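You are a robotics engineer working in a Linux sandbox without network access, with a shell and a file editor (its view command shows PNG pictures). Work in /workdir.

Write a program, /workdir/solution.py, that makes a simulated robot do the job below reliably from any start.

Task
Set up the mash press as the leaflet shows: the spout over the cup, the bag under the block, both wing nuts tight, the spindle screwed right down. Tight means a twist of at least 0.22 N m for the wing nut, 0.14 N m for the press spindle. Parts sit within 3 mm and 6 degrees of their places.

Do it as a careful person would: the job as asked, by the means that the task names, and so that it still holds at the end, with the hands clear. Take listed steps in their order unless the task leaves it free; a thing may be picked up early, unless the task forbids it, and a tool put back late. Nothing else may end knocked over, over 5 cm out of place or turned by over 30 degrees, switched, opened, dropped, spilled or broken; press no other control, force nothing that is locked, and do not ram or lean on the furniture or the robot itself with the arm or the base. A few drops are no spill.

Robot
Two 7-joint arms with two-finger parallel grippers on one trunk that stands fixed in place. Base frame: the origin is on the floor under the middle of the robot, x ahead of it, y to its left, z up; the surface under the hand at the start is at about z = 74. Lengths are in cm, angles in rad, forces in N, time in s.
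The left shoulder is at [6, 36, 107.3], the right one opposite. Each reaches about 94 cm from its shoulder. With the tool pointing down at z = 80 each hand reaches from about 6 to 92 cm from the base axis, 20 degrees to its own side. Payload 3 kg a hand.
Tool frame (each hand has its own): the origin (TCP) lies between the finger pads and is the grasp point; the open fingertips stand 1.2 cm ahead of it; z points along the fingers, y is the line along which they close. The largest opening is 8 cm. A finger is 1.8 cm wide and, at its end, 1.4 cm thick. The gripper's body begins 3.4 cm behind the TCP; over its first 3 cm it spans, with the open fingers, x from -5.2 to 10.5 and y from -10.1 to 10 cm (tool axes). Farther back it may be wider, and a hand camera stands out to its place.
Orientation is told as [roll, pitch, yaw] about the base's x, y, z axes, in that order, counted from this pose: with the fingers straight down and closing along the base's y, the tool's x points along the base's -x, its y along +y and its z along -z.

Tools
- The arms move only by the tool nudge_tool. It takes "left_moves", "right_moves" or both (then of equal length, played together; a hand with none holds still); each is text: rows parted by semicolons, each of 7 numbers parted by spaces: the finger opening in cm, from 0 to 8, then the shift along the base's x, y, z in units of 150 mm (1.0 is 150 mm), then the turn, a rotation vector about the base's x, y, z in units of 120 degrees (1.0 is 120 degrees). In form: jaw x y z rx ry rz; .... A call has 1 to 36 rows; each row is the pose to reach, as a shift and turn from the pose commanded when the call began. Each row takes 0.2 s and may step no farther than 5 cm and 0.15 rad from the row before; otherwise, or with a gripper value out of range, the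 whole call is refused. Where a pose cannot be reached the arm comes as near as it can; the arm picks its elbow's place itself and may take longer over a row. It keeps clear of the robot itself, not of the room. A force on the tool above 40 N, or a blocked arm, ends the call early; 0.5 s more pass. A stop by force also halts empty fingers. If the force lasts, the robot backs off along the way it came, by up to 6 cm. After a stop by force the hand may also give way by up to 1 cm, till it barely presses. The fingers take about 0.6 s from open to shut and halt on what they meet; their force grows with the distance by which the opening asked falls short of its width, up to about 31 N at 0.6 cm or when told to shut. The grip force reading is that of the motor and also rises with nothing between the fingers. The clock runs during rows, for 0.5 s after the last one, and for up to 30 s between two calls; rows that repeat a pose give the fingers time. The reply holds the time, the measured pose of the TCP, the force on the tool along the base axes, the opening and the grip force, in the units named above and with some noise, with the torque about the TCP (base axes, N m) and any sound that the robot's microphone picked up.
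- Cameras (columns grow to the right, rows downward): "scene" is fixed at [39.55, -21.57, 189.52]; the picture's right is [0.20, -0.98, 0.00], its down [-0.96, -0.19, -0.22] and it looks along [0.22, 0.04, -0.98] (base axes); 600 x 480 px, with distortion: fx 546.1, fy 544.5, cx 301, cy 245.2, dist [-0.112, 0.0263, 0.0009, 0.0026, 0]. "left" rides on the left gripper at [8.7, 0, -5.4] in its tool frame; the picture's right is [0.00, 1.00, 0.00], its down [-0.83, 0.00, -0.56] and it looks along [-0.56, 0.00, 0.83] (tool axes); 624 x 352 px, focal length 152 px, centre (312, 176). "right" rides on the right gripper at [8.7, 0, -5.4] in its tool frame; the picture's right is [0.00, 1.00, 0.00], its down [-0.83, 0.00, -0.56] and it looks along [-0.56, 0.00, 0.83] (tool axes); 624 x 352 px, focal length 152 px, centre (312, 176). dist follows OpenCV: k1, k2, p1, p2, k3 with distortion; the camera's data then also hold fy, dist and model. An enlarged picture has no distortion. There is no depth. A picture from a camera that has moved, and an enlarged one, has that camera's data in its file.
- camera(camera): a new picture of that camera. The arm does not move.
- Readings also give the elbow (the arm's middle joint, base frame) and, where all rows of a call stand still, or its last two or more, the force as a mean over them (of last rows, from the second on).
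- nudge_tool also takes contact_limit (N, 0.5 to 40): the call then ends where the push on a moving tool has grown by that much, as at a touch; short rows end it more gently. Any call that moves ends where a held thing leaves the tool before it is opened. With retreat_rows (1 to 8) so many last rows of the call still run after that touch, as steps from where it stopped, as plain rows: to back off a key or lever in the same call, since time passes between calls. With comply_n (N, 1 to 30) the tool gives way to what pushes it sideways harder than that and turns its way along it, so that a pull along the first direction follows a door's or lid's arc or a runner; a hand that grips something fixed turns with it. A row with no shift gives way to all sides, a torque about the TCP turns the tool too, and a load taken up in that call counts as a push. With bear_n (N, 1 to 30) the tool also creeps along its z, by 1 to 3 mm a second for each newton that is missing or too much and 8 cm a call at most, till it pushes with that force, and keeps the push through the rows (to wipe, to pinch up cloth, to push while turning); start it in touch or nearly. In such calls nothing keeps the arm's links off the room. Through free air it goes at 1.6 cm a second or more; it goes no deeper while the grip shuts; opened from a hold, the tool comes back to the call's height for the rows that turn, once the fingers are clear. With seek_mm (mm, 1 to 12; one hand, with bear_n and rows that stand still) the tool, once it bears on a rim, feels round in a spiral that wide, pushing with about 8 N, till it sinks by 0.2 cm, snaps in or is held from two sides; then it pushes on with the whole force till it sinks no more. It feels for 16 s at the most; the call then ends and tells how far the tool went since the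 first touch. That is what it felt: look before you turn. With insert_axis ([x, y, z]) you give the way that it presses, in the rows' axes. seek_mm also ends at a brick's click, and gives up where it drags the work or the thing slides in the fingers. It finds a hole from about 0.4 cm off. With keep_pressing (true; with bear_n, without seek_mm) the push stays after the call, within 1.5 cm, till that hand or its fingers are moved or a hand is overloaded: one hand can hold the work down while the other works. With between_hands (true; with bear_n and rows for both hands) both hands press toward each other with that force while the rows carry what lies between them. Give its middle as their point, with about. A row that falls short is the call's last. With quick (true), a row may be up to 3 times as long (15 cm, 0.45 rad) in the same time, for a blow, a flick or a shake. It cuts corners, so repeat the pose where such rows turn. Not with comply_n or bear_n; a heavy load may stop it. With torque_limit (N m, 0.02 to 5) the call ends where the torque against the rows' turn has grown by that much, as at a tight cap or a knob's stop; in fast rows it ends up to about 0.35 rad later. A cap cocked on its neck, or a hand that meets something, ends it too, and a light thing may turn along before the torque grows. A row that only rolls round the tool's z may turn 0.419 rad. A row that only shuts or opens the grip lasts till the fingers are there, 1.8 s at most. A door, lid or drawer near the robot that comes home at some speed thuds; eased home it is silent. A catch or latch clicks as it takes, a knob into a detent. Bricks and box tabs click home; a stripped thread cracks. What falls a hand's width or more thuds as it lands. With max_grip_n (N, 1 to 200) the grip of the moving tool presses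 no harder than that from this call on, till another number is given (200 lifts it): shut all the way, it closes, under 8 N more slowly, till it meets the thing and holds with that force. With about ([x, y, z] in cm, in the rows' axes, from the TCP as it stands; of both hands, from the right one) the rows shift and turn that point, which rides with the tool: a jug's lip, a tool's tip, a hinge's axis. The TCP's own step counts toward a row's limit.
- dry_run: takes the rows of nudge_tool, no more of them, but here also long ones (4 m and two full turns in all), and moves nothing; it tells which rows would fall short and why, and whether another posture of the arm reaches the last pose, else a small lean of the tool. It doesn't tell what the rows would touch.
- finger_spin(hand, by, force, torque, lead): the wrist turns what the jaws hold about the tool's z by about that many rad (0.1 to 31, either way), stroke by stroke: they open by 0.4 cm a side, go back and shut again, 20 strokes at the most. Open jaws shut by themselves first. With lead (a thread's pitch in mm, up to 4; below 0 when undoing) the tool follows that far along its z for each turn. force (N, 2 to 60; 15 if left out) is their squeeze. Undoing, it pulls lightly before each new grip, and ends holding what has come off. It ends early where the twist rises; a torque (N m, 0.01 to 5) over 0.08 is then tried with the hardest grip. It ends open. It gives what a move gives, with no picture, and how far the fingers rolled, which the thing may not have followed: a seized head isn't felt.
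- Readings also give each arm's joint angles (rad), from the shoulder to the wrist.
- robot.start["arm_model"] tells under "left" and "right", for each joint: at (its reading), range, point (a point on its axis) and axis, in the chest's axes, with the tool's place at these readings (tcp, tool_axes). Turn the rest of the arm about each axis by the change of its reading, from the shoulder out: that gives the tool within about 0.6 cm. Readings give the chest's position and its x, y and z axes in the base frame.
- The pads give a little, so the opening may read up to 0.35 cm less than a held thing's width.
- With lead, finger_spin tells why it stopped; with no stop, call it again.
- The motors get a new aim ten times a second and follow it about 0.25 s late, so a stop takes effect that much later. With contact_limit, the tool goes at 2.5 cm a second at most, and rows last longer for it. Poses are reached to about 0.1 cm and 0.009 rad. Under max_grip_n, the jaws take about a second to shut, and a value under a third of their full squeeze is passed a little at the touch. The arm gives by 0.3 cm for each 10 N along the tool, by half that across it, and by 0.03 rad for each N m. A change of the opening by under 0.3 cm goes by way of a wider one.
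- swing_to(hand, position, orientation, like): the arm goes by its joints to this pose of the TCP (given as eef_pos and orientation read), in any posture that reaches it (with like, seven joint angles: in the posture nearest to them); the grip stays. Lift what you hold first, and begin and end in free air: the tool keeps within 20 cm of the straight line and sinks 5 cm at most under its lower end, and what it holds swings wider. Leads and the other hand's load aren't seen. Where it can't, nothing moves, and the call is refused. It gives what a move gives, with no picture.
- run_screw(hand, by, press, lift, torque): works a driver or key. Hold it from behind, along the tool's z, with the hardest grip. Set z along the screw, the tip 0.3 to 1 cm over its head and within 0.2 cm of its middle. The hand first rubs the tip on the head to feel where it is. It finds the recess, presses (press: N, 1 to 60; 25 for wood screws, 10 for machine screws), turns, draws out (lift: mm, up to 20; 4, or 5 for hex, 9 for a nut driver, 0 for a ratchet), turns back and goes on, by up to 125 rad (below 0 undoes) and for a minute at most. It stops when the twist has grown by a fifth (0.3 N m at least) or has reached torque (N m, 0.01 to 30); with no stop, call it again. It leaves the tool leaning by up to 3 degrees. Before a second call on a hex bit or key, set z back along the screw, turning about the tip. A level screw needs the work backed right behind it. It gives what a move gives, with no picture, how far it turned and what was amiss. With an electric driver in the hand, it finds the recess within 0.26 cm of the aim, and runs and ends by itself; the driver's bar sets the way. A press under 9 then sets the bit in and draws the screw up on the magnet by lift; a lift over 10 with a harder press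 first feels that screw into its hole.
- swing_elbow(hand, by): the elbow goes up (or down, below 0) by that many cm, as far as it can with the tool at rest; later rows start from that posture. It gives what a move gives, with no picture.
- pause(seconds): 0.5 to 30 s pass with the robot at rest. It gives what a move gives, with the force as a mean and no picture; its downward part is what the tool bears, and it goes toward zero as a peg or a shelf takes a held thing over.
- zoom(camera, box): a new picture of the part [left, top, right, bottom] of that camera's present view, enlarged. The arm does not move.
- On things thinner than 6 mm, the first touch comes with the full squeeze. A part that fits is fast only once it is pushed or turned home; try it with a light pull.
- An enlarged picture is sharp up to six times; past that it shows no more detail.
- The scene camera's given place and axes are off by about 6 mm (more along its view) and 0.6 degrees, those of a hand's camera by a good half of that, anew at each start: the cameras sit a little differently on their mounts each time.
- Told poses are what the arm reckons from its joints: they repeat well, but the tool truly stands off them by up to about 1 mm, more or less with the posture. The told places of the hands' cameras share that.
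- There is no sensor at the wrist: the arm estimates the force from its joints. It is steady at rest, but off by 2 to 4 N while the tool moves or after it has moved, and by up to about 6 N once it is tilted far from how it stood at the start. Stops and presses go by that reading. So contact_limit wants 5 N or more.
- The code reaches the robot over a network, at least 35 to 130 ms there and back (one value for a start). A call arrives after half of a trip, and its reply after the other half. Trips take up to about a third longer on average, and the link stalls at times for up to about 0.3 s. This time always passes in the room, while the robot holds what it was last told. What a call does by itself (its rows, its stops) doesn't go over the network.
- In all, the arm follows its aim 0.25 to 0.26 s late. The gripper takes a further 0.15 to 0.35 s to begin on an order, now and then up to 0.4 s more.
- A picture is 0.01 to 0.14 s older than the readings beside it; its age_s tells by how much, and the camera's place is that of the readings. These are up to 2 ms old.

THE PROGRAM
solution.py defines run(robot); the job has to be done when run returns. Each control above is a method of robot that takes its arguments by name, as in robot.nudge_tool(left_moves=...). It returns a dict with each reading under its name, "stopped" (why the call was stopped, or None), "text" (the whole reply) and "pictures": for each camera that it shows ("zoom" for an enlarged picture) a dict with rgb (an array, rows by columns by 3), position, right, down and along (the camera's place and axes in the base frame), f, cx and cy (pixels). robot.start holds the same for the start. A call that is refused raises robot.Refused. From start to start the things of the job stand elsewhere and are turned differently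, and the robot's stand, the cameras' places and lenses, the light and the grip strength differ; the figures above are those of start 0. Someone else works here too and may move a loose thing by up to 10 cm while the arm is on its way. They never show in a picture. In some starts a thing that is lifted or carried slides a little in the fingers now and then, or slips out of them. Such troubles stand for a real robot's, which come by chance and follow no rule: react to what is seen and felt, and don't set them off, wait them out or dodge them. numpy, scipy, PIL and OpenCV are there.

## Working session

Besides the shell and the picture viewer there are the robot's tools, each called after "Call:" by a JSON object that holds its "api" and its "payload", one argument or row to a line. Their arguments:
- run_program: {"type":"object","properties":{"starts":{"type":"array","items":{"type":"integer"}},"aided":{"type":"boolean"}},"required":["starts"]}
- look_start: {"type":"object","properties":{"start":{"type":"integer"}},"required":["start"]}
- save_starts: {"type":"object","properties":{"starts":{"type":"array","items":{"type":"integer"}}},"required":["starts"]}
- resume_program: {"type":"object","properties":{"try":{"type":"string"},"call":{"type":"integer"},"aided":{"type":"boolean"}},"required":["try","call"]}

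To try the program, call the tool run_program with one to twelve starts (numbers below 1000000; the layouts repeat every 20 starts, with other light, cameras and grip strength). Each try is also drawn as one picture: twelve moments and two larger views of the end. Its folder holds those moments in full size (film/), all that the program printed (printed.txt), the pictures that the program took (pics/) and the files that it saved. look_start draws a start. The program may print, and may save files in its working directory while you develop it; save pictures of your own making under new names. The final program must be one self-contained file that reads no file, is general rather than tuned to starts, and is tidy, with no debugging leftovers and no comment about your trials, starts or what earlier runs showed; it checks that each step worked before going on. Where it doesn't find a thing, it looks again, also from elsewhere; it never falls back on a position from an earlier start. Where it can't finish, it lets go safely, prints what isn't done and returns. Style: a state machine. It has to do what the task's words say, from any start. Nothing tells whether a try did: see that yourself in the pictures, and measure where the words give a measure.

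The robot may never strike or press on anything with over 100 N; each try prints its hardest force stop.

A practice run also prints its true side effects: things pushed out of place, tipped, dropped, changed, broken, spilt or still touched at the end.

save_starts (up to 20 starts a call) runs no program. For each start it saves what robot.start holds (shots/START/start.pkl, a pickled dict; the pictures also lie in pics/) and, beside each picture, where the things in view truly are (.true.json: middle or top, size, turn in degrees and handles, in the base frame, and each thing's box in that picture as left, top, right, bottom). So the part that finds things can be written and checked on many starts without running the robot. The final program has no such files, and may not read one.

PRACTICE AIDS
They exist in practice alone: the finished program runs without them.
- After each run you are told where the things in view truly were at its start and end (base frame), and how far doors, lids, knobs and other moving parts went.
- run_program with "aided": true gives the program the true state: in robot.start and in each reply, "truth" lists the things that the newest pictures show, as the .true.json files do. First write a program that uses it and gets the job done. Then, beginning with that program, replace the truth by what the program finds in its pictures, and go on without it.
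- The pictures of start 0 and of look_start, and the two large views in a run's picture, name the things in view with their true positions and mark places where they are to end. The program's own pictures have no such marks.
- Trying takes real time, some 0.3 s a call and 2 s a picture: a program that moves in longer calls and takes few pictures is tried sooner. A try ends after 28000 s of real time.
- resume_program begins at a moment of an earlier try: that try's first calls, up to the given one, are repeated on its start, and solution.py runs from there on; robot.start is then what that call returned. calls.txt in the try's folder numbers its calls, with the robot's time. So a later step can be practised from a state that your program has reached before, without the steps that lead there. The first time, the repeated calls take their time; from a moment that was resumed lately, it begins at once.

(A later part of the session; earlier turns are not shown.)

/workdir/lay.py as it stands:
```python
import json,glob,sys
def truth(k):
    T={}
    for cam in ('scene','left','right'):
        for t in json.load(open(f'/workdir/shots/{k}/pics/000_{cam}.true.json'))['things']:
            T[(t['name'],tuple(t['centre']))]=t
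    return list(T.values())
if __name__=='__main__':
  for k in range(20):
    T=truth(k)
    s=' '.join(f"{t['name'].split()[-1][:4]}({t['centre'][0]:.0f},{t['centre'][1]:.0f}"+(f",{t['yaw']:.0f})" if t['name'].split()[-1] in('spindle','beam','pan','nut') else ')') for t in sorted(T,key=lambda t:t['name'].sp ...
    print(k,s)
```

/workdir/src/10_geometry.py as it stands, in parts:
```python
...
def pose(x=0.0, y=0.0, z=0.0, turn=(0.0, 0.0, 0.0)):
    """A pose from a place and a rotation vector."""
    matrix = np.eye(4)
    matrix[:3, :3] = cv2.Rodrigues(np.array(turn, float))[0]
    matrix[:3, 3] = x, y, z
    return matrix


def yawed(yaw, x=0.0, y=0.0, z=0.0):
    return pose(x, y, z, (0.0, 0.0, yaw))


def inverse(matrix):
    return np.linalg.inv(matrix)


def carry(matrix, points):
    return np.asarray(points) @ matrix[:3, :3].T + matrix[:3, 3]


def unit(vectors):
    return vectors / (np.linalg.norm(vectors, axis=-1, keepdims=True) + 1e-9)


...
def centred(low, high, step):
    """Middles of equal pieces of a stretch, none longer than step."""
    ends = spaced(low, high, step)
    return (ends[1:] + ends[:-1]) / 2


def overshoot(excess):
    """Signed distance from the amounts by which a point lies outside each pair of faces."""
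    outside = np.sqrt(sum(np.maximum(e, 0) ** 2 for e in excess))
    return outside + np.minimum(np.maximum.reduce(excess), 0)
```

Call:
{"api": "run_program", "payload": {
  "starts": [0,1,4,5,7,8,10,11,12,14,15,19],
  "aided": true
}}

```text
start 0: the program ran to its end; ended at 39 s after 22 calls; force stops 0; side effects: none; picture: runs/020_start0/film.png
truly, at the start (base frame, cm): drip cup middle [55.3, -14.2, 75.8], turned -124.0 degrees; drip pan middle [48.5, 3.6, 75.0], turned -102.0 degrees; perforated barrel middle [73.6, 9.4, 77.3], turned -120.0 degrees; cassava mash bag middle [86.4, 17.8, 76.6], turned -116.0 degrees; pressing block middle [80.3, -33.4, 75.8], turned -52.0 degrees; cross beam middle [56.5, -31.0, 75.4], turned -66.0 degrees; wing nut middle [69.5, -30.9, 75.2], turned -88.0 degrees; wing nut middle [64.6, -44.7, 75.2], turned 72.0 degrees; press spindle middle [92.8, -42.0, 75.5], turned 46.0 degrees
truly, at the end (base frame, cm): drip cup middle [55.3, -14.2, 75.8], turned -124.0 degrees; drip pan middle [48.5, 3.6, 75.0], turned -102.0 degrees; perforated barrel middle [73.6, 9.4, 77.3], turned -120.0 degrees; cassava mash bag middle [86.4, 17.8, 76.6], turned -116.0 degrees; pressing block middle [80.3, -33.4, 75.8], turned -52.0 degrees; cross beam middle [56.5, -31.0, 75.4], turned -66.0 degrees; wing nut middle [69.5, -30.9, 75.2], turned -88.0 degrees; wing nut middle [64.6, -44.7, 75.2], turned 72.0 degrees; press spindle middle [92.8, -42.0, 75.5], turned 46.0 degrees; spindle holder middle [78.1, -43.5, 75.8], turned -90.0 degrees; leaflet middle [99.4, -14.0, 87.3], turned -90.0 degrees

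start 1: the program ran to its end; ended at 38 s after 22 calls; force stops 0; side effects: none; picture: runs/020_start1/film.png
truly, at the start (base frame, cm): drip cup middle [53.7, -6.7, 75.8], turned -125.0 degrees; drip pan middle [57.1, 9.5, 75.0], turned 88.0 degrees; perforated barrel middle [77.3, -3.8, 77.3], turned -83.0 degrees; cassava mash bag middle [76.3, 6.2, 76.6], turned -91.0 degrees; pressing block middle [70.5, -39.2, 75.8], turned 10.0 degrees; cross beam middle [45.0, -40.4, 75.4], turned 20.0 degrees; wing nut middle [50.3, -27.4, 75.2], turned -40.0 degrees; wing nut middle [49.7, -50.2, 75.2], turned 173.0 degrees; press spindle middle [84.7, -48.9, 75.5], turned 81.0 degrees
truly, at the end (base frame, cm): drip cup middle [53.7, -6.7, 75.8], turned -125.0 degrees; drip pan middle [57.1, 9.5, 75.0], turned 88.0 degrees; perforated barrel middle [77.3, -3.8, 77.3], turned -83.0 degrees; cassava mash bag middle [76.3, 6.2, 76.6], turned -91.0 degrees; pressing block middle [70.5, -39.2, 75.8], turned 10.0 degrees; cross beam middle [45.0, -40.4, 75.4], turned 20.0 degrees; wing nut middle [50.3, -27.4, 75.2], turned -40.0 degrees; wing nut middle [49.7, -50.2, 75.2], turned 173.0 degrees; press spindle middle [84.7, -48.9, 75.5], turned 81.0 degrees; leaflet middle [92.7, -19.2, 87.3], turned -91.0 degrees; spindle holder middle [73.1, -48.5, 75.8], turned -90.0 degrees

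start 4: the program ran to its end; ended at 39 s after 22 calls; force stops 0; side effects: none; picture: runs/020_start4/film.png
truly, at the start (base frame, cm): drip cup middle [58.0, -11.4, 75.8], turned 4.0 degrees; drip pan middle [41.2, 3.2, 75.0], turned -111.0 degrees; perforated barrel middle [66.4, 9.1, 77.3], turned -99.0 degrees; cassava mash bag middle [76.1, 13.1, 76.6], turned 24.0 degrees; pressing block middle [77.6, -39.2, 75.8], turned -178.0 degrees; cross beam middle [43.4, -40.4, 75.4], turned -147.0 degrees; wing nut middle [58.8, -41.6, 75.2], turned -149.0 degrees; wing nut middle [78.0, -31.5, 75.2], turned -112.0 degrees; press spindle middle [89.5, -48.3, 75.5], turned 171.0 degrees
truly, at the end (base frame, cm): drip cup middle [58.0, -11.4, 75.8], turned 4.0 degrees; drip pan middle [41.2, 3.2, 75.0], turned -111.0 degrees; perforated barrel middle [66.4, 9.1, 77.3], turned -99.0 degrees; cassava mash bag middle [76.1, 13.1, 76.6], turned 24.0 degrees; pressing block middle [77.6, -39.2, 75.8], turned -178.0 degrees; cross beam middle [43.4, -40.4, 75.4], turned -147.0 degrees; wing nut middle [58.8, -41.6, 75.2], turned -149.0 degrees; wing nut middle [78.0, -31.5, 75.2], turned -112.0 degrees; press spindle middle [89.5, -48.3, 75.5], turned 171.0 degrees; leaflet middle [94.0, -18.1, 87.3], turned -93.0 degrees; spindle holder middle [73.1, -48.5, 75.8], turned -90.0 degrees

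start 5: the program ran to its end; ended at 40 s after 22 calls; force stops 0; side effects: none; picture: runs/020_start5/film.png
truly, at the start (base frame, cm): drip cup middle [51.6, -12.2, 75.8], turned -78.0 degrees; drip pan middle [61.0, 17.2, 75.0], turned 175.0 degrees; perforated barrel middle [69.1, 1.9, 77.3], turned 97.0 degrees; cassava mash bag middle [56.0, -2.6, 76.6], turned -26.0 degrees; pressing block middle [73.1, -39.3, 75.8], turned -79.0 degrees; cross beam middle [49.0, -39.9, 75.4], turned 154.0 degrees; wing nut middle [63.4, -39.6, 75.2], turned -146.0 degrees; wing nut middle [61.9, -51.0, 75.2], turned -37.0 degrees; press spindle middle [89.6, -49.6, 75.5], turned 30.0 degrees
truly, at the end (base frame, cm): drip cup middle [51.6, -12.2, 75.8], turned -78.0 degrees; drip pan middle [61.0, 17.2, 75.0], turned 175.0 degrees; perforated barrel middle [69.1, 1.9, 77.3], turned 97.0 degrees; cassava mash bag middle [56.0, -2.6, 76.6], turned -26.0 degrees; pressing block middle [73.1, -39.3, 75.8], turned -79.0 degrees; cross beam middle [49.0, -39.9, 75.4], turned 154.0 degrees; wing nut middle [63.4, -39.6, 75.2], turned -146.0 degrees; wing nut middle [61.9, -51.0, 75.2], turned -37.0 degrees; press spindle middle [89.6, -49.6, 75.5], turned 30.0 degrees; leaflet middle [94.7, -15.4, 87.3], turned -92.0 degrees; spindle holder middle [73.0, -48.5, 75.8], turned -90.0 degrees

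start 7: the program ran to its end; ended at 40 s after 22 calls; force stops 0; side effects: none; picture: runs/020_start7/film.png
truly, at the start (base frame, cm): drip cup middle [53.5, 1.1, 75.8], turned 135.0 degrees; drip pan middle [57.5, 16.1, 75.0], turned 60.0 degrees; perforated barrel middle [84.5, -0.8, 77.3], turned 7.0 degrees; cassava mash bag middle [80.9, 9.3, 76.6], turned 28.0 degrees; pressing block middle [83.7, -24.5, 75.8], turned -83.0 degrees; cross beam middle [56.5, -28.5, 75.4], turned -27.0 degrees; wing nut middle [71.0, -34.2, 75.2], turned 154.0 degrees; wing nut middle [49.8, -42.6, 75.2], turned 164.0 degrees; press spindle middle [71.4, -45.2, 75.5], turned 23.0 degrees; new millstone middle [64.6, -57.5, 76.5], turned -80.0 degrees; thumb nut middle [58.1, -67.5, 74.8], turned 90.0 degrees
truly, at the end (base frame, cm): drip cup middle [53.5, 1.1, 75.8], turned 135.0 degrees; drip pan middle [57.5, 16.1, 75.0], turned 60.0 degrees; perforated barrel middle [84.5, -0.8, 77.3], turned 7.0 degrees; cassava mash bag middle [80.9, 9.3, 76.6], turned 28.0 degrees; pressing block middle [83.7, -24.5, 75.8], turned -83.0 degrees; cross beam middle [56.5, -28.5, 75.4], turned -27.0 degrees; wing nut middle [71.0, -34.2, 75.2], turned 154.0 degrees; wing nut middle [49.8, -42.6, 75.2], turned 164.0 degrees; press spindle middle [71.4, -45.2, 75.5], turned 23.0 degrees; spindle holder middle [78.0, -43.5, 75.8], turned -90.0 degrees; leaflet middle [99.4, -14.0, 87.3], turned -90.0 degrees

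start 8: the program ran to its end; ended at 42 s after 22 calls; force stops 0; side effects: none; picture: runs/020_start8/film.png
truly, at the start (base frame, cm): drip cup middle [50.6, -6.7, 75.8], turned -69.0 degrees; drip pan middle [62.5, 11.7, 75.0], turned 169.0 degrees; perforated barrel middle [84.1, -1.3, 77.3], turned -70.0 degrees; cassava mash bag middle [79.1, 11.3, 76.6], turned 4.0 degrees; pressing block middle [83.8, -32.1, 75.8], turned -1.0 degrees; cross beam middle [51.5, -28.1, 75.4], turned 121.0 degrees; wing nut middle [65.0, -29.8, 75.2], turned 0.0 degrees; wing nut middle [62.8, -33.7, 75.2], turned 172.0 degrees; press spindle middle [70.7, -39.7, 75.5], turned -134.0 degrees
truly, at the end (base frame, cm): drip cup middle [50.6, -6.7, 75.8], turned -69.0 degrees; drip pan middle [62.5, 11.7, 75.0], turned 169.0 degrees; perforated barrel middle [84.1, -1.3, 77.3], turned -70.0 degrees; cassava mash bag middle [79.1, 11.3, 76.6], turned 4.0 degrees; pressing block middle [83.8, -32.1, 75.8], turned -1.0 degrees; cross beam middle [51.5, -28.1, 75.4], turned 121.0 degrees; wing nut middle [65.0, -29.8, 75.2], turned 0.0 degrees; wing nut middle [62.8, -33.7, 75.2], turned 172.0 degrees; press spindle middle [70.7, -39.7, 75.5], turned -134.0 degrees; spindle holder middle [78.1, -43.5, 75.8], turned -90.0 degrees; leaflet middle [100.1, -15.0, 87.3], turned -89.0 degrees

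start 10: the program ran to its end; ended at 38 s after 22 calls; force stops 0; side effects: none; picture: runs/020_start10/film.png
truly, at the start (base frame, cm): drip cup middle [53.9, -15.0, 75.8], turned 37.0 degrees; drip pan middle [62.4, 20.2, 75.0], turned 100.0 degrees; perforated barrel middle [67.1, 2.7, 77.3], turned 46.0 degrees; cassava mash bag middle [82.7, 8.7, 76.6], turned 58.0 degrees; pressing block middle [82.9, -32.0, 75.8], turned 173.0 degrees; cross beam middle [54.3, -41.6, 75.4], turned 21.0 degrees; wing nut middle [70.3, -31.7, 75.2], turned 100.0 degrees; wing nut middle [67.6, -41.0, 75.2], turned -94.0 degrees; press spindle middle [78.0, -48.1, 75.5], turned 109.0 degrees
truly, at the end (base frame, cm): drip cup middle [53.9, -15.0, 75.8], turned 37.0 degrees; drip pan middle [62.4, 20.2, 75.0], turned 100.0 degrees; perforated barrel middle [67.1, 2.7, 77.3], turned 46.0 degrees; cassava mash bag middle [82.7, 8.7, 76.6], turned 58.0 degrees; pressing block middle [82.9, -32.0, 75.8], turned 173.0 degrees; cross beam middle [54.3, -41.6, 75.4], turned 21.0 degrees; wing nut middle [70.3, -31.7, 75.2], turned 100.0 degrees; wing nut middle [67.6, -41.0, 75.2], turned -94.0 degrees; press spindle middle [78.0, -48.1, 75.5], turned 109.0 degrees; spindle holder middle [76.4, -42.8, 75.8], turned -94.0 degrees; leaflet middle [99.0, -16.0, 87.3], turned -89.0 degrees

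start 11: the program ran to its end; ended at 38 s after 22 calls; force stops 0; side effects: none; picture: runs/020_start11/film.png
truly, at the start (base frame, cm): drip cup middle [54.2, -6.3, 75.8], turned -33.0 degrees; drip pan middle [50.9, 13.8, 75.0], turned -28.0 degrees; perforated barrel middle [78.6, -12.0, 77.3], turned 28.0 degrees; cassava mash bag middle [67.0, 3.6, 76.6], turned -85.0 degrees; pressing block middle [79.1, -37.0, 75.8], turned -100.0 degrees; cross beam middle [48.3, -30.2, 75.4], turned -78.0 degrees; wing nut middle [69.4, -39.2, 75.2], turned 87.0 degrees; wing nut middle [55.7, -44.2, 75.2], turned -13.0 degrees; press spindle middle [83.6, -48.2, 75.5], turned 109.0 degrees
truly, at the end (base frame, cm): drip cup middle [54.2, -6.3, 75.8], turned -33.0 degrees; drip pan middle [50.9, 13.8, 75.0], turned -28.0 degrees; perforated barrel middle [78.6, -12.0, 77.3], turned 28.0 degrees; cassava mash bag middle [67.0, 3.6, 76.6], turned -85.0 degrees; pressing block middle [79.1, -37.0, 75.8], turned -100.0 degrees; cross beam middle [48.3, -30.2, 75.4], turned -78.0 degrees; wing nut middle [69.4, -39.2, 75.2], turned 87.0 degrees; wing nut middle [55.7, -44.2, 75.2], turned -13.0 degrees; press spindle middle [83.6, -48.2, 75.5], turned 109.0 degrees; leaflet middle [94.4, -19.0, 87.3], turned -90.0 degrees; spindle holder middle [73.1, -48.5, 75.8], turned -90.0 degrees

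start 12: the program ran to its end; ended at 39 s after 22 calls; force stops 0; side effects: none; picture: runs/020_start12/film.png
truly, at the start (base frame, cm): drip cup middle [56.9, -8.4, 75.8], turned 42.0 degrees; drip pan middle [60.7, 6.6, 75.0], turned -24.0 degrees; perforated barrel middle [79.8, 11.8, 77.3], turned 61.0 degrees; cassava mash bag middle [69.4, 21.8, 76.6], turned -129.0 degrees; pressing block middle [83.4, -30.4, 75.8], turned -104.0 degrees; cross beam middle [42.7, -26.4, 75.4], turned 61.0 degrees; wing nut middle [69.4, -38.3, 75.2], turned 166.0 degrees; wing nut middle [68.5, -45.4, 75.2], turned 5.0 degrees; press spindle middle [93.5, -45.2, 75.5], turned -174.0 degrees
truly, at the end (base frame, cm): drip cup middle [56.9, -8.4, 75.8], turned 42.0 degrees; drip pan middle [60.7, 6.6, 75.0], turned -24.0 degrees; perforated barrel middle [79.8, 11.8, 77.3], turned 61.0 degrees; cassava mash bag middle [69.4, 21.8, 76.6], turned -129.0 degrees; pressing block middle [83.4, -30.4, 75.8], turned -104.0 degrees; cross beam middle [42.7, -26.4, 75.4], turned 61.0 degrees; wing nut middle [69.4, -38.3, 75.2], turned 166.0 degrees; wing nut middle [68.5, -45.4, 75.2], turned 5.0 degrees; press spindle middle [93.5, -45.2, 75.5], turned -174.0 degrees; spindle holder middle [78.1, -43.5, 75.8], turned -90.0 degrees; leaflet middle [99.4, -14.0, 87.3], turned -90.0 degrees

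start 14: the program ran to its end; ended at 38 s after 22 calls; force stops 0; side effects: none; picture: runs/020_start14/film.png
truly, at the start (base frame, cm): drip cup middle [64.9, 1.2, 75.8], turned 171.0 degrees; drip pan middle [67.8, 12.5, 75.0], turned 78.0 degrees; perforated barrel middle [82.6, 13.3, 77.3], turned -39.0 degrees; cassava mash bag middle [78.0, 24.6, 76.6], turned -165.0 degrees; pressing block middle [86.4, -25.4, 75.8], turned -63.0 degrees; cross beam middle [52.8, -25.2, 75.4], turned -117.0 degrees; wing nut middle [73.9, -25.5, 75.2], turned -163.0 degrees; wing nut middle [64.3, -33.3, 75.2], turned 101.0 degrees; press spindle middle [87.0, -41.0, 75.5], turned -125.0 degrees
truly, at the end (base frame, cm): drip cup middle [64.9, 1.2, 75.8], turned 171.0 degrees; drip pan middle [67.8, 12.5, 75.0], turned 78.0 degrees; perforated barrel middle [82.6, 13.3, 77.3], turned -39.0 degrees; cassava mash bag middle [78.0, 24.6, 76.6], turned -165.0 degrees; pressing block middle [86.4, -25.4, 75.8], turned -63.0 degrees; cross beam middle [52.8, -25.2, 75.4], turned -117.0 degrees; wing nut middle [73.9, -25.5, 75.2], turned -163.0 degrees; wing nut middle [64.3, -33.3, 75.2], turned 101.0 degrees; press spindle middle [87.0, -41.0, 75.5], turned -125.0 degrees; new millstone middle [69.6, -52.5, 76.5], turned -80.0 degrees

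start 15: the program ran to its end; ended at 40 s after 22 calls; force stops 0; side effects: none; picture: runs/020_start15/film.png
truly, at the start (base frame, cm): drip cup middle [48.7, -9.8, 75.8], turned -139.0 degrees; drip pan middle [61.2, 8.8, 75.0], turned 27.0 degrees; perforated barrel middle [78.7, -17.3, 77.3], turned 169.0 degrees; cassava mash bag middle [83.6, 8.1, 76.6], turned 95.0 degrees; pressing block middle [76.3, -38.6, 75.8], turned -135.0 degrees; cross beam middle [40.0, -44.9, 75.4], turned 127.0 degrees; wing nut middle [48.9, -31.2, 75.2], turned -153.0 degrees; wing nut middle [63.6, -42.3, 75.2], turned 173.0 degrees; press spindle middle [84.2, -47.5, 75.5], turned -7.0 degrees; new millstone middle [59.6, -62.5, 76.5], turned -80.0 degrees; spindle holder middle [73.1, -48.5, 75.8], turned -90.0 degrees; thumb nut middle [53.1, -72.5, 74.8], turned 90.0 degrees
truly, at the end (base frame, cm): drip cup middle [48.7, -9.8, 75.8], turned -139.0 degrees; drip pan middle [61.2, 8.8, 75.0], turned 27.0 degrees; perforated barrel middle [78.7, -17.3, 77.3], turned 169.0 degrees; cassava mash bag middle [83.6, 8.1, 76.6], turned 95.0 degrees; pressing block middle [76.3, -38.6, 75.8], turned -135.0 degrees; cross beam middle [40.0, -44.9, 75.4], turned 127.0 degrees; wing nut middle [48.9, -31.2, 75.2], turned -153.0 degrees; wing nut middle [63.6, -42.3, 75.2], turned 173.0 degrees; press spindle middle [84.2, -47.5, 75.5], turned -7.0 degrees; leaflet middle [94.4, -19.0, 87.3], turned -90.0 degrees; spindle holder middle [73.1, -48.5, 75.8], turned -90.0 degrees

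start 19: the program ran to its end; ended at 39 s after 22 calls; force stops 0; side effects: none; picture: runs/020_start19/film.png
truly, at the start (base frame, cm): drip cup middle [55.1, -2.6, 75.8], turned -141.0 degrees; drip pan middle [52.0, 13.8, 75.0], turned -94.0 degrees; perforated barrel middle [82.4, -26.6, 77.3], turned 66.0 degrees; cassava mash bag middle [74.2, 18.8, 76.6], turned 143.0 degrees; pressing block middle [76.2, -38.9, 75.8], turned -44.0 degrees; cross beam middle [59.9, -40.2, 75.4], turned -92.0 degrees; wing nut middle [66.9, -34.8, 75.2], turned 82.0 degrees; wing nut middle [69.8, -48.6, 75.2], turned -92.0 degrees; press spindle middle [83.5, -45.5, 75.5], turned 21.0 degrees
truly, at the end (base frame, cm): drip cup middle [55.1, -2.6, 75.8], turned -141.0 degrees; drip pan middle [52.0, 13.8, 75.0], turned -94.0 degrees; perforated barrel middle [82.4, -26.6, 77.3], turned 66.0 degrees; cassava mash bag middle [74.2, 18.8, 76.6], turned 143.0 degrees; pressing block middle [76.2, -38.9, 75.8], turned -44.0 degrees; cross beam middle [59.9, -40.2, 75.4], turned -92.0 degrees; wing nut middle [66.9, -34.8, 75.2], turned 82.0 degrees; wing nut middle [69.8, -48.6, 75.2], turned -92.0 degrees; press spindle middle [83.5, -45.5, 75.5], turned 21.0 degrees; spindle holder middle [78.1, -48.5, 75.8], turned -90.0 degrees; leaflet middle [99.4, -19.0, 87.3], turned -90.0 degrees
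```

```bash
ls /workdir/runs
```

```text
002_start0
003_start0
004_start0
005_start0
006_start0
007_start0
009_start0
010_start0
011_start0
012_start0
013_start0
014_start0
015_start0
016_start0
017_start0
018_start0
019_start0
020_start0
020_start1
020_start10
020_start11
020_start12
020_start14
020_start15
020_start19
020_start4
020_start5
020_start7
020_start8
```

```bash
cd /workdir
python3 showlog.py runs/020_start4 "[0,1,2,3,4,5,6,7,8,9]" 624; cat showlog.py mont.py
```

```text
import pickle,sys
from mont import *
L=pickle.load(open(sys.argv[1]+'/log.pkl','rb'))
sel=eval(sys.argv[2]) if len(sys.argv)>2 else range(len(L))
ims=[]
for i in sel:
    im=Image.fromarray(L[i]['rgb']); ImageDraw.Draw(im).text((3,3),f"{i} {L[i].get('name')}",fill=(255,255,0)); ims.append(im)
montage(ims,'tmp/a.png',3,int(sys.argv[3]) if len(sys.argv)>3 else None)
import sys
from PIL import Image, ImageDraw
def montage(files,out,cols=2,w=None,labels=True):
    ims=[Image.open(f).convert('RGB') if isinstance(f,str) else f for f in files]
    if w: ims=[im.resize((w,int(im.height*w/im.width)),Image.LANCZOS) for im in ims]
    W=max(i.width for i in ims);H=max(i.height for i in ims)
    rows=(len(ims)+cols-1)//cols
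    M=Image.new('RGB',(W*cols,H*rows))
    d=ImageDraw.Draw(M)
    for k,im in enumerate(ims):
        M.paste(im,((k%cols)*W,(k//cols)*H))
        if labels and isinstance(files[k],str): d.text(((k%cols)*W+3,(k//cols)*H+3),files[k][-32:],fill=(255,255,0))
    M.save(out)
if __name__=='__main__':
    out,cols,w=sys.argv[1],int(sys.argv[2]),int(sys.argv[3])
    montage(sys.argv[4:],out,cols,w or None)
```

View /workdir/tmp/a.png

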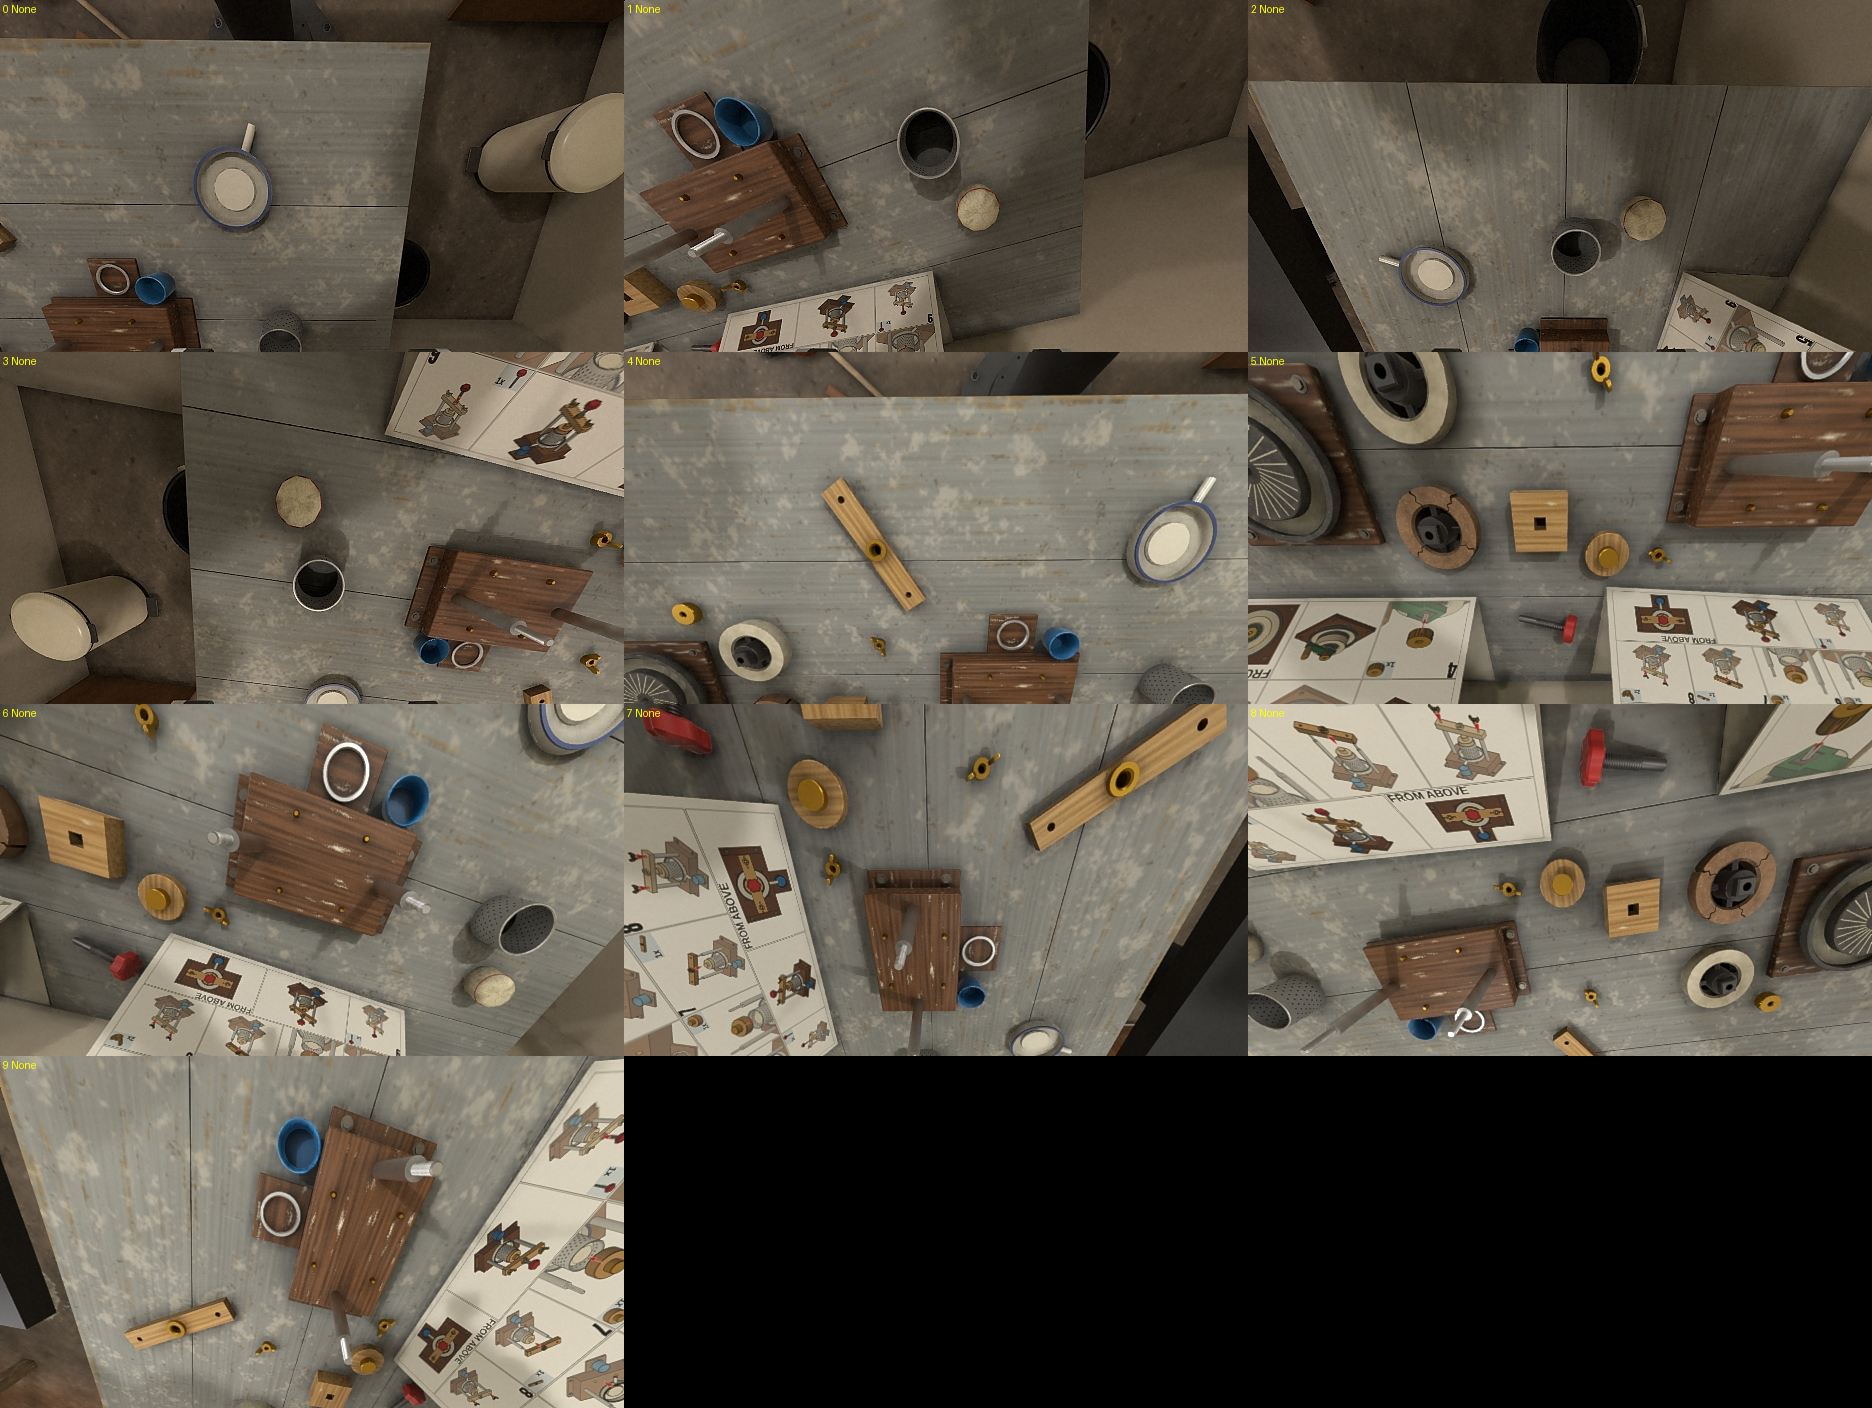

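```bash
cd /workdir; cat > src/20_shapes.py <<'EOF'
# -------------------------------------------------------------------------------------- shapes

class Box:
    """A box between the given x, y and z bounds of its frame."""

    def __init__(self, xs, ys, zs, colour=None, frame=np.eye(4)):
        bounds = np.array([xs, ys, zs], float)
        self.frame = frame @ pose(*bounds.mean(axis=1))
        self.half = np.ptp(bounds, axis=1) / 2
        self.colour = colour

    def distance(self, points):
        return overshoot([np.abs(points[..., k]) - self.half[k] for k in range(3)])

    def outline(self, eye, step):
        """Points on the edges, and the directions in which the edges run."""
        for axis, signs in product(range(3), product((-1, 1), repeat=2)):
            run = centred(-self.half[axis], self.half[axis], step)
            along = np.tile(np.eye(3)[axis], (len(run), 1))
            yield np.insert(signs, axis, 0) * self.half + run[:, None] * along, along

    def skin(self, step):
        for axis, sign in product(range(3), (-1, 1)):
            runs = [centred(-half, half, step) for half in self.half]
            runs[axis] = [sign * self.half[axis]]
            yield np.array(list(product(*runs)))


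class Tube:
    """A cylinder or cone along the z of its frame; hollow if it has a wall."""

    def __init__(self, radii, zs, colour=None, frame=np.eye(4), wall=None):
        self.frame = frame @ pose(z=np.mean(zs))
        self.radii = np.resize(radii, 2).astype(float)
        self.half = np.array([self.radii.max(), self.radii.max(), np.ptp(zs) / 2])
        self.colour, self.wall = colour, wall

    def radius(self, z):
        return np.interp(z, (-self.half[2], self.half[2]), self.radii)

    def distance(self, points):
        radial = np.hypot(points[..., 0], points[..., 1]) - self.radius(points[..., 2])
        if self.wall:
            radial = np.abs(radial + self.wall / 2) - self.wall / 2
        return overshoot([radial, np.abs(points[..., 2]) - self.half[2]])

    @staticmethod
    def circle(radius, z, step):
        angles = centred(0, 2 * PI, min(step / radius, 0.7))
        cos, sin = np.cos(angles), np.sin(angles)
        return np.c_[radius * cos, radius * sin, z + 0 * cos], np.c_[-sin, cos, 0 * cos]

    def outline(self, eye, step):
        low, high = -self.half[2], self.half[2]
        for z, inset in product((low, high), {0, self.wall or 0}):
            yield self.circle(self.radius(z) - inset, z, step)
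        slope = np.diff(self.radii)[0] / (high - low)
        cosine = (self.radii[0] + slope * (eye[2] - low)) / np.hypot(*eye[:2])
        if abs(cosine) < 1:
            zs = centred(low, high, step)
            for angle in np.arctan2(eye[1], eye[0]) + np.arccos(cosine) * np.array([-1, 1]):
                out = np.array([np.cos(angle), np.sin(angle), 0.0])
                yield (self.radius(zs)[:, None] * out + zs[:, None] * UP,
                       np.tile(slope * out + UP, (len(zs), 1)))

    def skin(self, step):
        low, high = -self.half[2], self.half[2]
        for z, inset in product(centred(low, high, step), {0, self.wall or 0}):
            yield self.circle(self.radius(z) - inset, z, step)[0]
        for z in (low, high):
            for inset in centred(0, self.wall or self.radius(z), step):
                yield self.circle(self.radius(z) - inset, z, step)[0]


def distance(solids, points, horizon=np.inf):
    """Signed distance of points from (piece, pose) pairs, exact up to the horizon."""
    points = np.asarray(points)
    nearest = np.full(points.shape[:-1], horizon)
    for piece, place in solids:
        frame = place @ piece.frame
        local = (points - frame[:3, 3]) @ frame[:3, :3]
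        nearest = np.minimum(nearest, piece.distance(local))
    return nearest


def placed(pieces, place=np.eye(4)):
    return [(piece, place) for piece in pieces]


def hidden(solids, points, eye):
    """Which points the solids hide from the eye."""
    ways, length = unit(eye - points), np.linalg.norm(eye - points, axis=1)
    travelled, blocked = np.full(len(points), 0.06), np.zeros(len(points), bool)
    for _ in range(22):
        free = distance(solids, points + travelled[:, None] * ways)
        blocked |= (free < -0.004) & (travelled < length)
        travelled += np.maximum(free, 0.06 + 0.12 * travelled)
    return blocked


def outline(pieces, eye, step, screens=()):
    """The visible edge points of a thing and their directions, in its own frame."""
    points, ways = [], []
    for piece in pieces:
        for run, along in piece.outline(carry(inverse(piece.frame), eye), step):
            points.append(carry(piece.frame, run))
            ways.append(unit(along) @ piece.frame[:3, :3].T)
    points, ways = np.concatenate(points), np.concatenate(ways)
    seen = ~hidden(placed(pieces) + list(screens), points, eye)
    return points[seen], ways[seen]


def skin(pieces, step):
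    """Points on a thing's surface, with the colour of each."""
    runs = [(carry(piece.frame, run), piece.colour) for piece in pieces for run in piece.skin(step)]
    points = np.concatenate([run for run, _ in runs])
    colours = np.concatenate([[colour] * len(run) for run, colour in runs])
    outer = distance(placed(pieces), points) > -0.01
    return points[outer], colours[outer]


EOF
cat > src/25_things.py <<'EOF'
# -------------------------------------------------------------------------------------- things
# Each thing has its origin at the middle of its foot and stands as it does in the finished
# press, whose cup lies towards -x and whose posts stand along y.

BED = 4.5
SHOULDER = 16.0
STUD_TIP = 19.55
POST = 7.8
RING = -10.0

PRESS = [
    Box((-6.4, 6.4), (-10.0, 10.0), (0.6, BED), "walnut"),
    Box((-6.4, 6.4), (-12.1, 12.1), (0.0, 0.6), "walnut"),
    Box((-13.5, -6.4), (-3.9, 3.9), (0.0, 0.6), "walnut"),
    Tube(2.7, (0.6, 1.1), None, pose(RING), wall=0.45),
    *[Tube(0.35, (BED, 5.2), None, pose(x, y)) for x, y in product((-4.2, 4.2), repeat=2)],
    *[Tube(0.8, (BED, SHOULDER), None, pose(y=y)) for y in (-POST, POST)],
    *[Tube(0.4, (SHOULDER, STUD_TIP), None, pose(y=y)) for y in (-POST, POST)],
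]
CUP = [Tube((2.1, 2.4), (0.0, 3.6), "blue", wall=0.2), Tube(2.0, (0.0, 0.25), "blue")]
PAN = [
    Tube(5.5, (0.0, 1.75), "white", wall=0.45),
    Tube(5.5, (1.75, 2.0), "navy", wall=0.45),
    Tube(5.1, (0.0, 0.3), "white"),
    Tube(2.86, (0.3, 1.0), "white"),
    Tube(0.55, (5.4, 8.9), "white", pose(z=0.83, turn=(0, -PI / 2, 0))),
]
BARREL = [Tube(3.5, (0.0, 6.6), "steel", wall=0.3)]
BAG = [Tube(2.85, (0.0, 5.2), "cream")]
BLOCK = [Tube(3.1, (0.0, 2.2), "pine"), Tube(1.4, (2.2, 3.6), "brass")]
BEAM = [
    Box((-1.8, 1.8), (-9.8, 9.8), (0.0, 2.0), "pine"),
    Tube(1.5, (2.0, 2.8), "brass", wall=0.8),
    *[Tube(0.45, (2.0, 2.01), None, pose(y=y)) for y in (-POST, POST)],
]
NUT = [
    Tube(0.95, (0.0, 1.2), "brass", wall=0.5),
    *[Box(xs, (-0.2, 0.2), (0.7, 2.3), "brass") for xs in ((-2.05, -0.95), (0.95, 2.05))],
]
SPINDLE = [Tube(0.5, (0.0, 3.2), "steel"), Tube(0.6, (3.2, 8.2), "steel"),
           Tube(2.3, (8.2, 10.0), "red")]


EOF
cat > src/30_view.py <<'EOF'
# -------------------------------------------------------------------------------------- vision

def sample(image, pixels):
    """Values of an image between its pixels; 0 outside."""
    flat = pixels.reshape(-1, 2).astype(np.float32)
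    padded = np.resize(flat, (len(flat) // 1024 + 1, 1024, 2))
    values = cv2.remap(image, padded, None, cv2.INTER_LINEAR).reshape(-1, *image.shape[2:])
    return values[:len(flat)].reshape(*pixels.shape[:-1], *image.shape[2:])


class View:
    """One picture of a hand camera."""

    def __init__(self, picture, hand):
        self.hand, self.tool, self.width = hand, hand.tool, hand.width
        self.rgb = picture["rgb"].astype(np.float32)
        self.focal = picture["f"]
        self.centre = np.array([picture["cx"], picture["cy"]]) - 0.5
        self.told = np.eye(4)
        axes = np.array([picture[name] for name in ("right", "down", "along")]).T
        self.told[:3, :3] = Rotation.from_matrix(axes).as_matrix()
        self.told[:3, 3] = picture["position"]
        self.cache = {}

    @property
    def camera(self):
        return self.told @ self.hand.mount

    def project(self, points, camera=None):
        camera = self.camera if camera is None else camera
        local = (points - camera[:3, 3]) @ camera[:3, :3]
        return self.centre + self.focal * local[..., :2] / np.maximum(local[..., 2:], 0.01)

    def shows(self, pixels, border=3):
        return np.all((pixels > border) & (pixels < np.array(self.rgb.shape[1::-1]) - border), -1)

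    def tones(self):
        """Redness, yellowness and lightness, all counted from the table's grey."""
        red, green, blue = np.log(cv2.GaussianBlur(self.rgb, (0, 0), 1.0) / self.hand.white + 0.05).T
        return np.ascontiguousarray(np.array([red - green, green - blue, (red + green + blue) / 3]).T)
EOF
cat > devlib.py <<'EOF'
import pickle,glob,time,sys,os,types
from PIL import Image, ImageDraw
from mont import montage
for f in sorted(glob.glob('/workdir/src/*.py')): exec(compile(open(f).read(),f,'exec'))
np.set_printoptions(precision=2,suppress=True,linewidth=170)
STARTS=[0,1,4,5,7,8,10,11,12,14,15,19]
def true_pose(t):
    n=t['name']; x,y,z=t['centre']; a=np.radians(t['yaw'])
    if n=='drip cup': return 'cup',yawed(0,x,y,z-1.8)
    if n=='perforated barrel': return 'barrel',yawed(0,x,y,z-3.3)
    if n=='cassava mash bag': return 'bag',yawed(a,x,y,z-2.6)
    if n=='pressing block': return 'block',yawed(0,x,y,z-1.8)
    if n=='cross beam': return 'beam',yawed(a-PI/2,x,y,z-1.4)
    if n=='wing nut': return 'nut',yawed(a,x,y,z-1.2)
    if n=='drip pan': return 'pan',yawed(a+PI/2,x,y,z-1.0)@pose(1.7)
    if n=='press spindle': return 'spindle',yawed(a,x,y,z)@pose(turn=(np.radians(t['tilt']),0,0))@pose(z=-5)
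    return n,yawed(a,x,y,z)
def load(run):
    L=pickle.load(open(f'/workdir/runs/{run}/log.pkl','rb'))
    H={s:types.SimpleNamespace(side=s,mount=np.eye(4),white=None) for s in('left','right')}; V=[];T={}
    for l in L:
        h=H[l['hand']]; h.tool=l['tool']; h.width=l['width']; v=View(l,h); v.log=l; V.append(v)
        for t in l.get('truth') or []: T[t['name'],tuple(t['centre'])]=true_pose(t)
    return H,V,list(T.values())
def draw(v,items,scale=1):
    im=Image.fromarray(v.rgb.astype(np.uint8)); im=im.resize((int(im.width*scale),int(im.height*scale)),Image.BICUBIC); d=ImageDraw.Draw(im)
    for pieces,P,*rest in items:
        X,_=outline(pieces,carry(inverse(P),v.camera[:3,3]),0.3,rest[0] if rest else ())
        for u,w in (v.project(carry(P,X))+.5)*scale: d.point((u,w),fill=(0,255,0))
    return im
EOF
cat > t_col.py <<'EOF'
from devlib import *
SH=dict(cup=CUP,pan=PAN,barrel=BARREL,bag=BAG,block=BLOCK,beam=BEAM,nut=NUT,spindle=SPINDLE)
S={}
for k in STARTS:
    H,V,T=load(f'020_start{k}')
    g=np.array([[x,y,TABLE] for x in range(38,85,1) for y in range(-50,20,1)],float)
    for s,h in H.items():
        m=[]
        for v in V:
            if v.hand is h:
                p=v.project(g); m.append(sample(v.rgb,p[v.shows(p)]))
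        h.white=np.median(np.concatenate(m),0); print(k,s,h.white,[int(np.median(x)) for x in m],end=' | ')
        for x in m: S.setdefault('table',[]).append(x[::20]/h.white)
    print()
    for v in V:
        tn=v.tones()
        for n,P in T:
            if n not in SH: continue
            X,C=skin(SH[n],0.5); ok=~hidden(placed(SH[n]),X,carry(inverse(P),v.camera[:3,3]))
            p=v.project(carry(P,X)); ok&=v.shows(p)
            for c in set(C[ok])-{None}: S.setdefault(n+'/'+c,[]).append(sample(tn,p[ok&(C==c)]))
t=np.log(np.concatenate(S.pop('table'))+.05); S['table']=[np.c_[t[:,0]-t[:,1],t[:,1]-t[:,2],t.mean(1)]]
for n,x in S.items():
    x=np.concatenate(x); print(f'{n:14}',*[np.percentile(x[:,j],[10,30,50,70,90]) for j in range(3)])
pickle.dump(S,open('tmp/col.pkl','wb'))
EOF
python3 t_col.py
```

```text
0 left [96.75 95.3  89.58] [98, 87, 91, 100] | 0 right [116.65 108.95  96.6 ] [117, 81, 102, 114, 106, 106] | 
1 left [98.55 94.58 91.2 ] [94, 85, 106, 102] | 1 right [100.05 102.    97.01] [117, 88, 94, 101, 98, 92] | 
4 left [102.23  94.59  83.19] [88, 85, 95, 101] | 4 right [122.94 118.2  105.78] [121, 101, 113, 109, 116, 123] | 
5 left [132.12 126.34 117.62] [136, 114, 139, 121] | 5 right [138.82 133.59 121.12] [147, 124, 139, 126, 124, 125] | 
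7 left [107.36 105.34  91.41] [105, 95, 100, 101] | 7 right [97.62 93.32 80.24] [98, 82, 82, 91, 90, 89] | 
8 left [92.19 89.62 81.42] [91, 84, 95, 81] | 8 right [107.75  94.07  79.98] [104, 84, 83, 94, 95, 90] | 
10 left [113.16 104.88  94.5 ] [101, 108, 108, 99] | 10 right [107.54 101.84  89.75] [107, 92, 96, 98, 95, 99] | 
11 left [105.46  99.57  90.68] [97, 94, 98, 100] | 11 right [111.59 103.2   91.22] [109, 82, 107, 97, 99, 98] | 
12 left [124.44 122.49 114.2 ] [139, 105, 118, 120] | 12 right [111.8  116.06 107.  ] [118, 94, 104, 117, 111, 113] | 
14 left [115.85 119.06 109.75] [128, 106, 107, 111] | 14 right [118.   116.27 103.19] [113, 111, 105, 109, 111, 119] | 
15 left [94.24 92.04 85.56] [93, 79, 93, 93] | 15 right [108.8  106.36  99.26] [106, 90, 106, 109, 109, 96] | 
19 left [106.71 109.29 103.31] [115, 92, 116, 103] | 19 right [120.73 123.1  116.5 ] [125, 102, 117, 118, 124, 120] | 
cup/blue       [-0.95 -0.66 -0.47 -0.27 -0.08] [-0.49 -0.42 -0.34 -0.24 -0.09] [-1.25 -0.76 -0.51 -0.3  -0.07]
pan/white      [-0.03 -0.    0.01  0.02  0.03] [-0.11 -0.    0.02  0.03  0.06] [-0.28 -0.02  0.19  0.36  0.58]
pan/navy       [-0.07 -0.04 -0.02 -0.    0.02] [-0.24 -0.17 -0.12 -0.04  0.02] [-0.37 -0.21 -0.1   0.02  0.19]
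barrel/steel   [-0.02 -0.01 -0.    0.01  0.03] [-0.03 -0.02 -0.01  0.01  0.04] [-0.85 -0.65 -0.45 -0.25 -0.01]
beam/pine      [0.11 0.18 0.19 0.21 0.24] [0.14 0.26 0.3  0.34 0.39] [-0.68 -0.21  0.07  0.17  0.26]
beam/brass     [0.15 0.21 0.24 0.26 0.33] [0.39 0.61 0.76 0.89 1.1 ] [-0.91 -0.38 -0.19 -0.03  0.24]
nut/brass      [0.02 0.11 0.18 0.23 0.27] [0.02 0.22 0.48 0.72 0.95] [-0.78 -0.5  -0.32 -0.16  0.04]
bag/cream      [0.01 0.04 0.05 0.07 0.13] [0.04 0.1  0.13 0.15 0.18] [-0.48 -0.17  0.03  0.2   0.42]
block/pine     [0.07 0.17 0.21 0.23 0.24] [0.07 0.25 0.33 0.37 0.42] [-0.57 -0.33 -0.2  -0.09  0.02]
block/brass    [0.22 0.25 0.27 0.29 0.34] [0.44 0.73 0.95 1.07 1.2 ] [-0.66 -0.46 -0.36 -0.27 -0.12]
spindle/steel  [-0.01  0.    0.02  0.04  0.14] [-0.07 -0.04 -0.02  0.    0.05] [-0.88 -0.65 -0.5  -0.31 -0.05]
spindle/red    [0.14 0.45 0.72 0.92 1.07] [-0.02  0.    0.02  0.05  0.1 ] [-1.04 -0.71 -0.53 -0.36 -0.13]
table          [-0.03 -0.02 -0.    0.02  0.27] [-0.04 -0.02 -0.01  0.02  0.23] [-0.52 -0.16  0.05  0.15  0.25]
```

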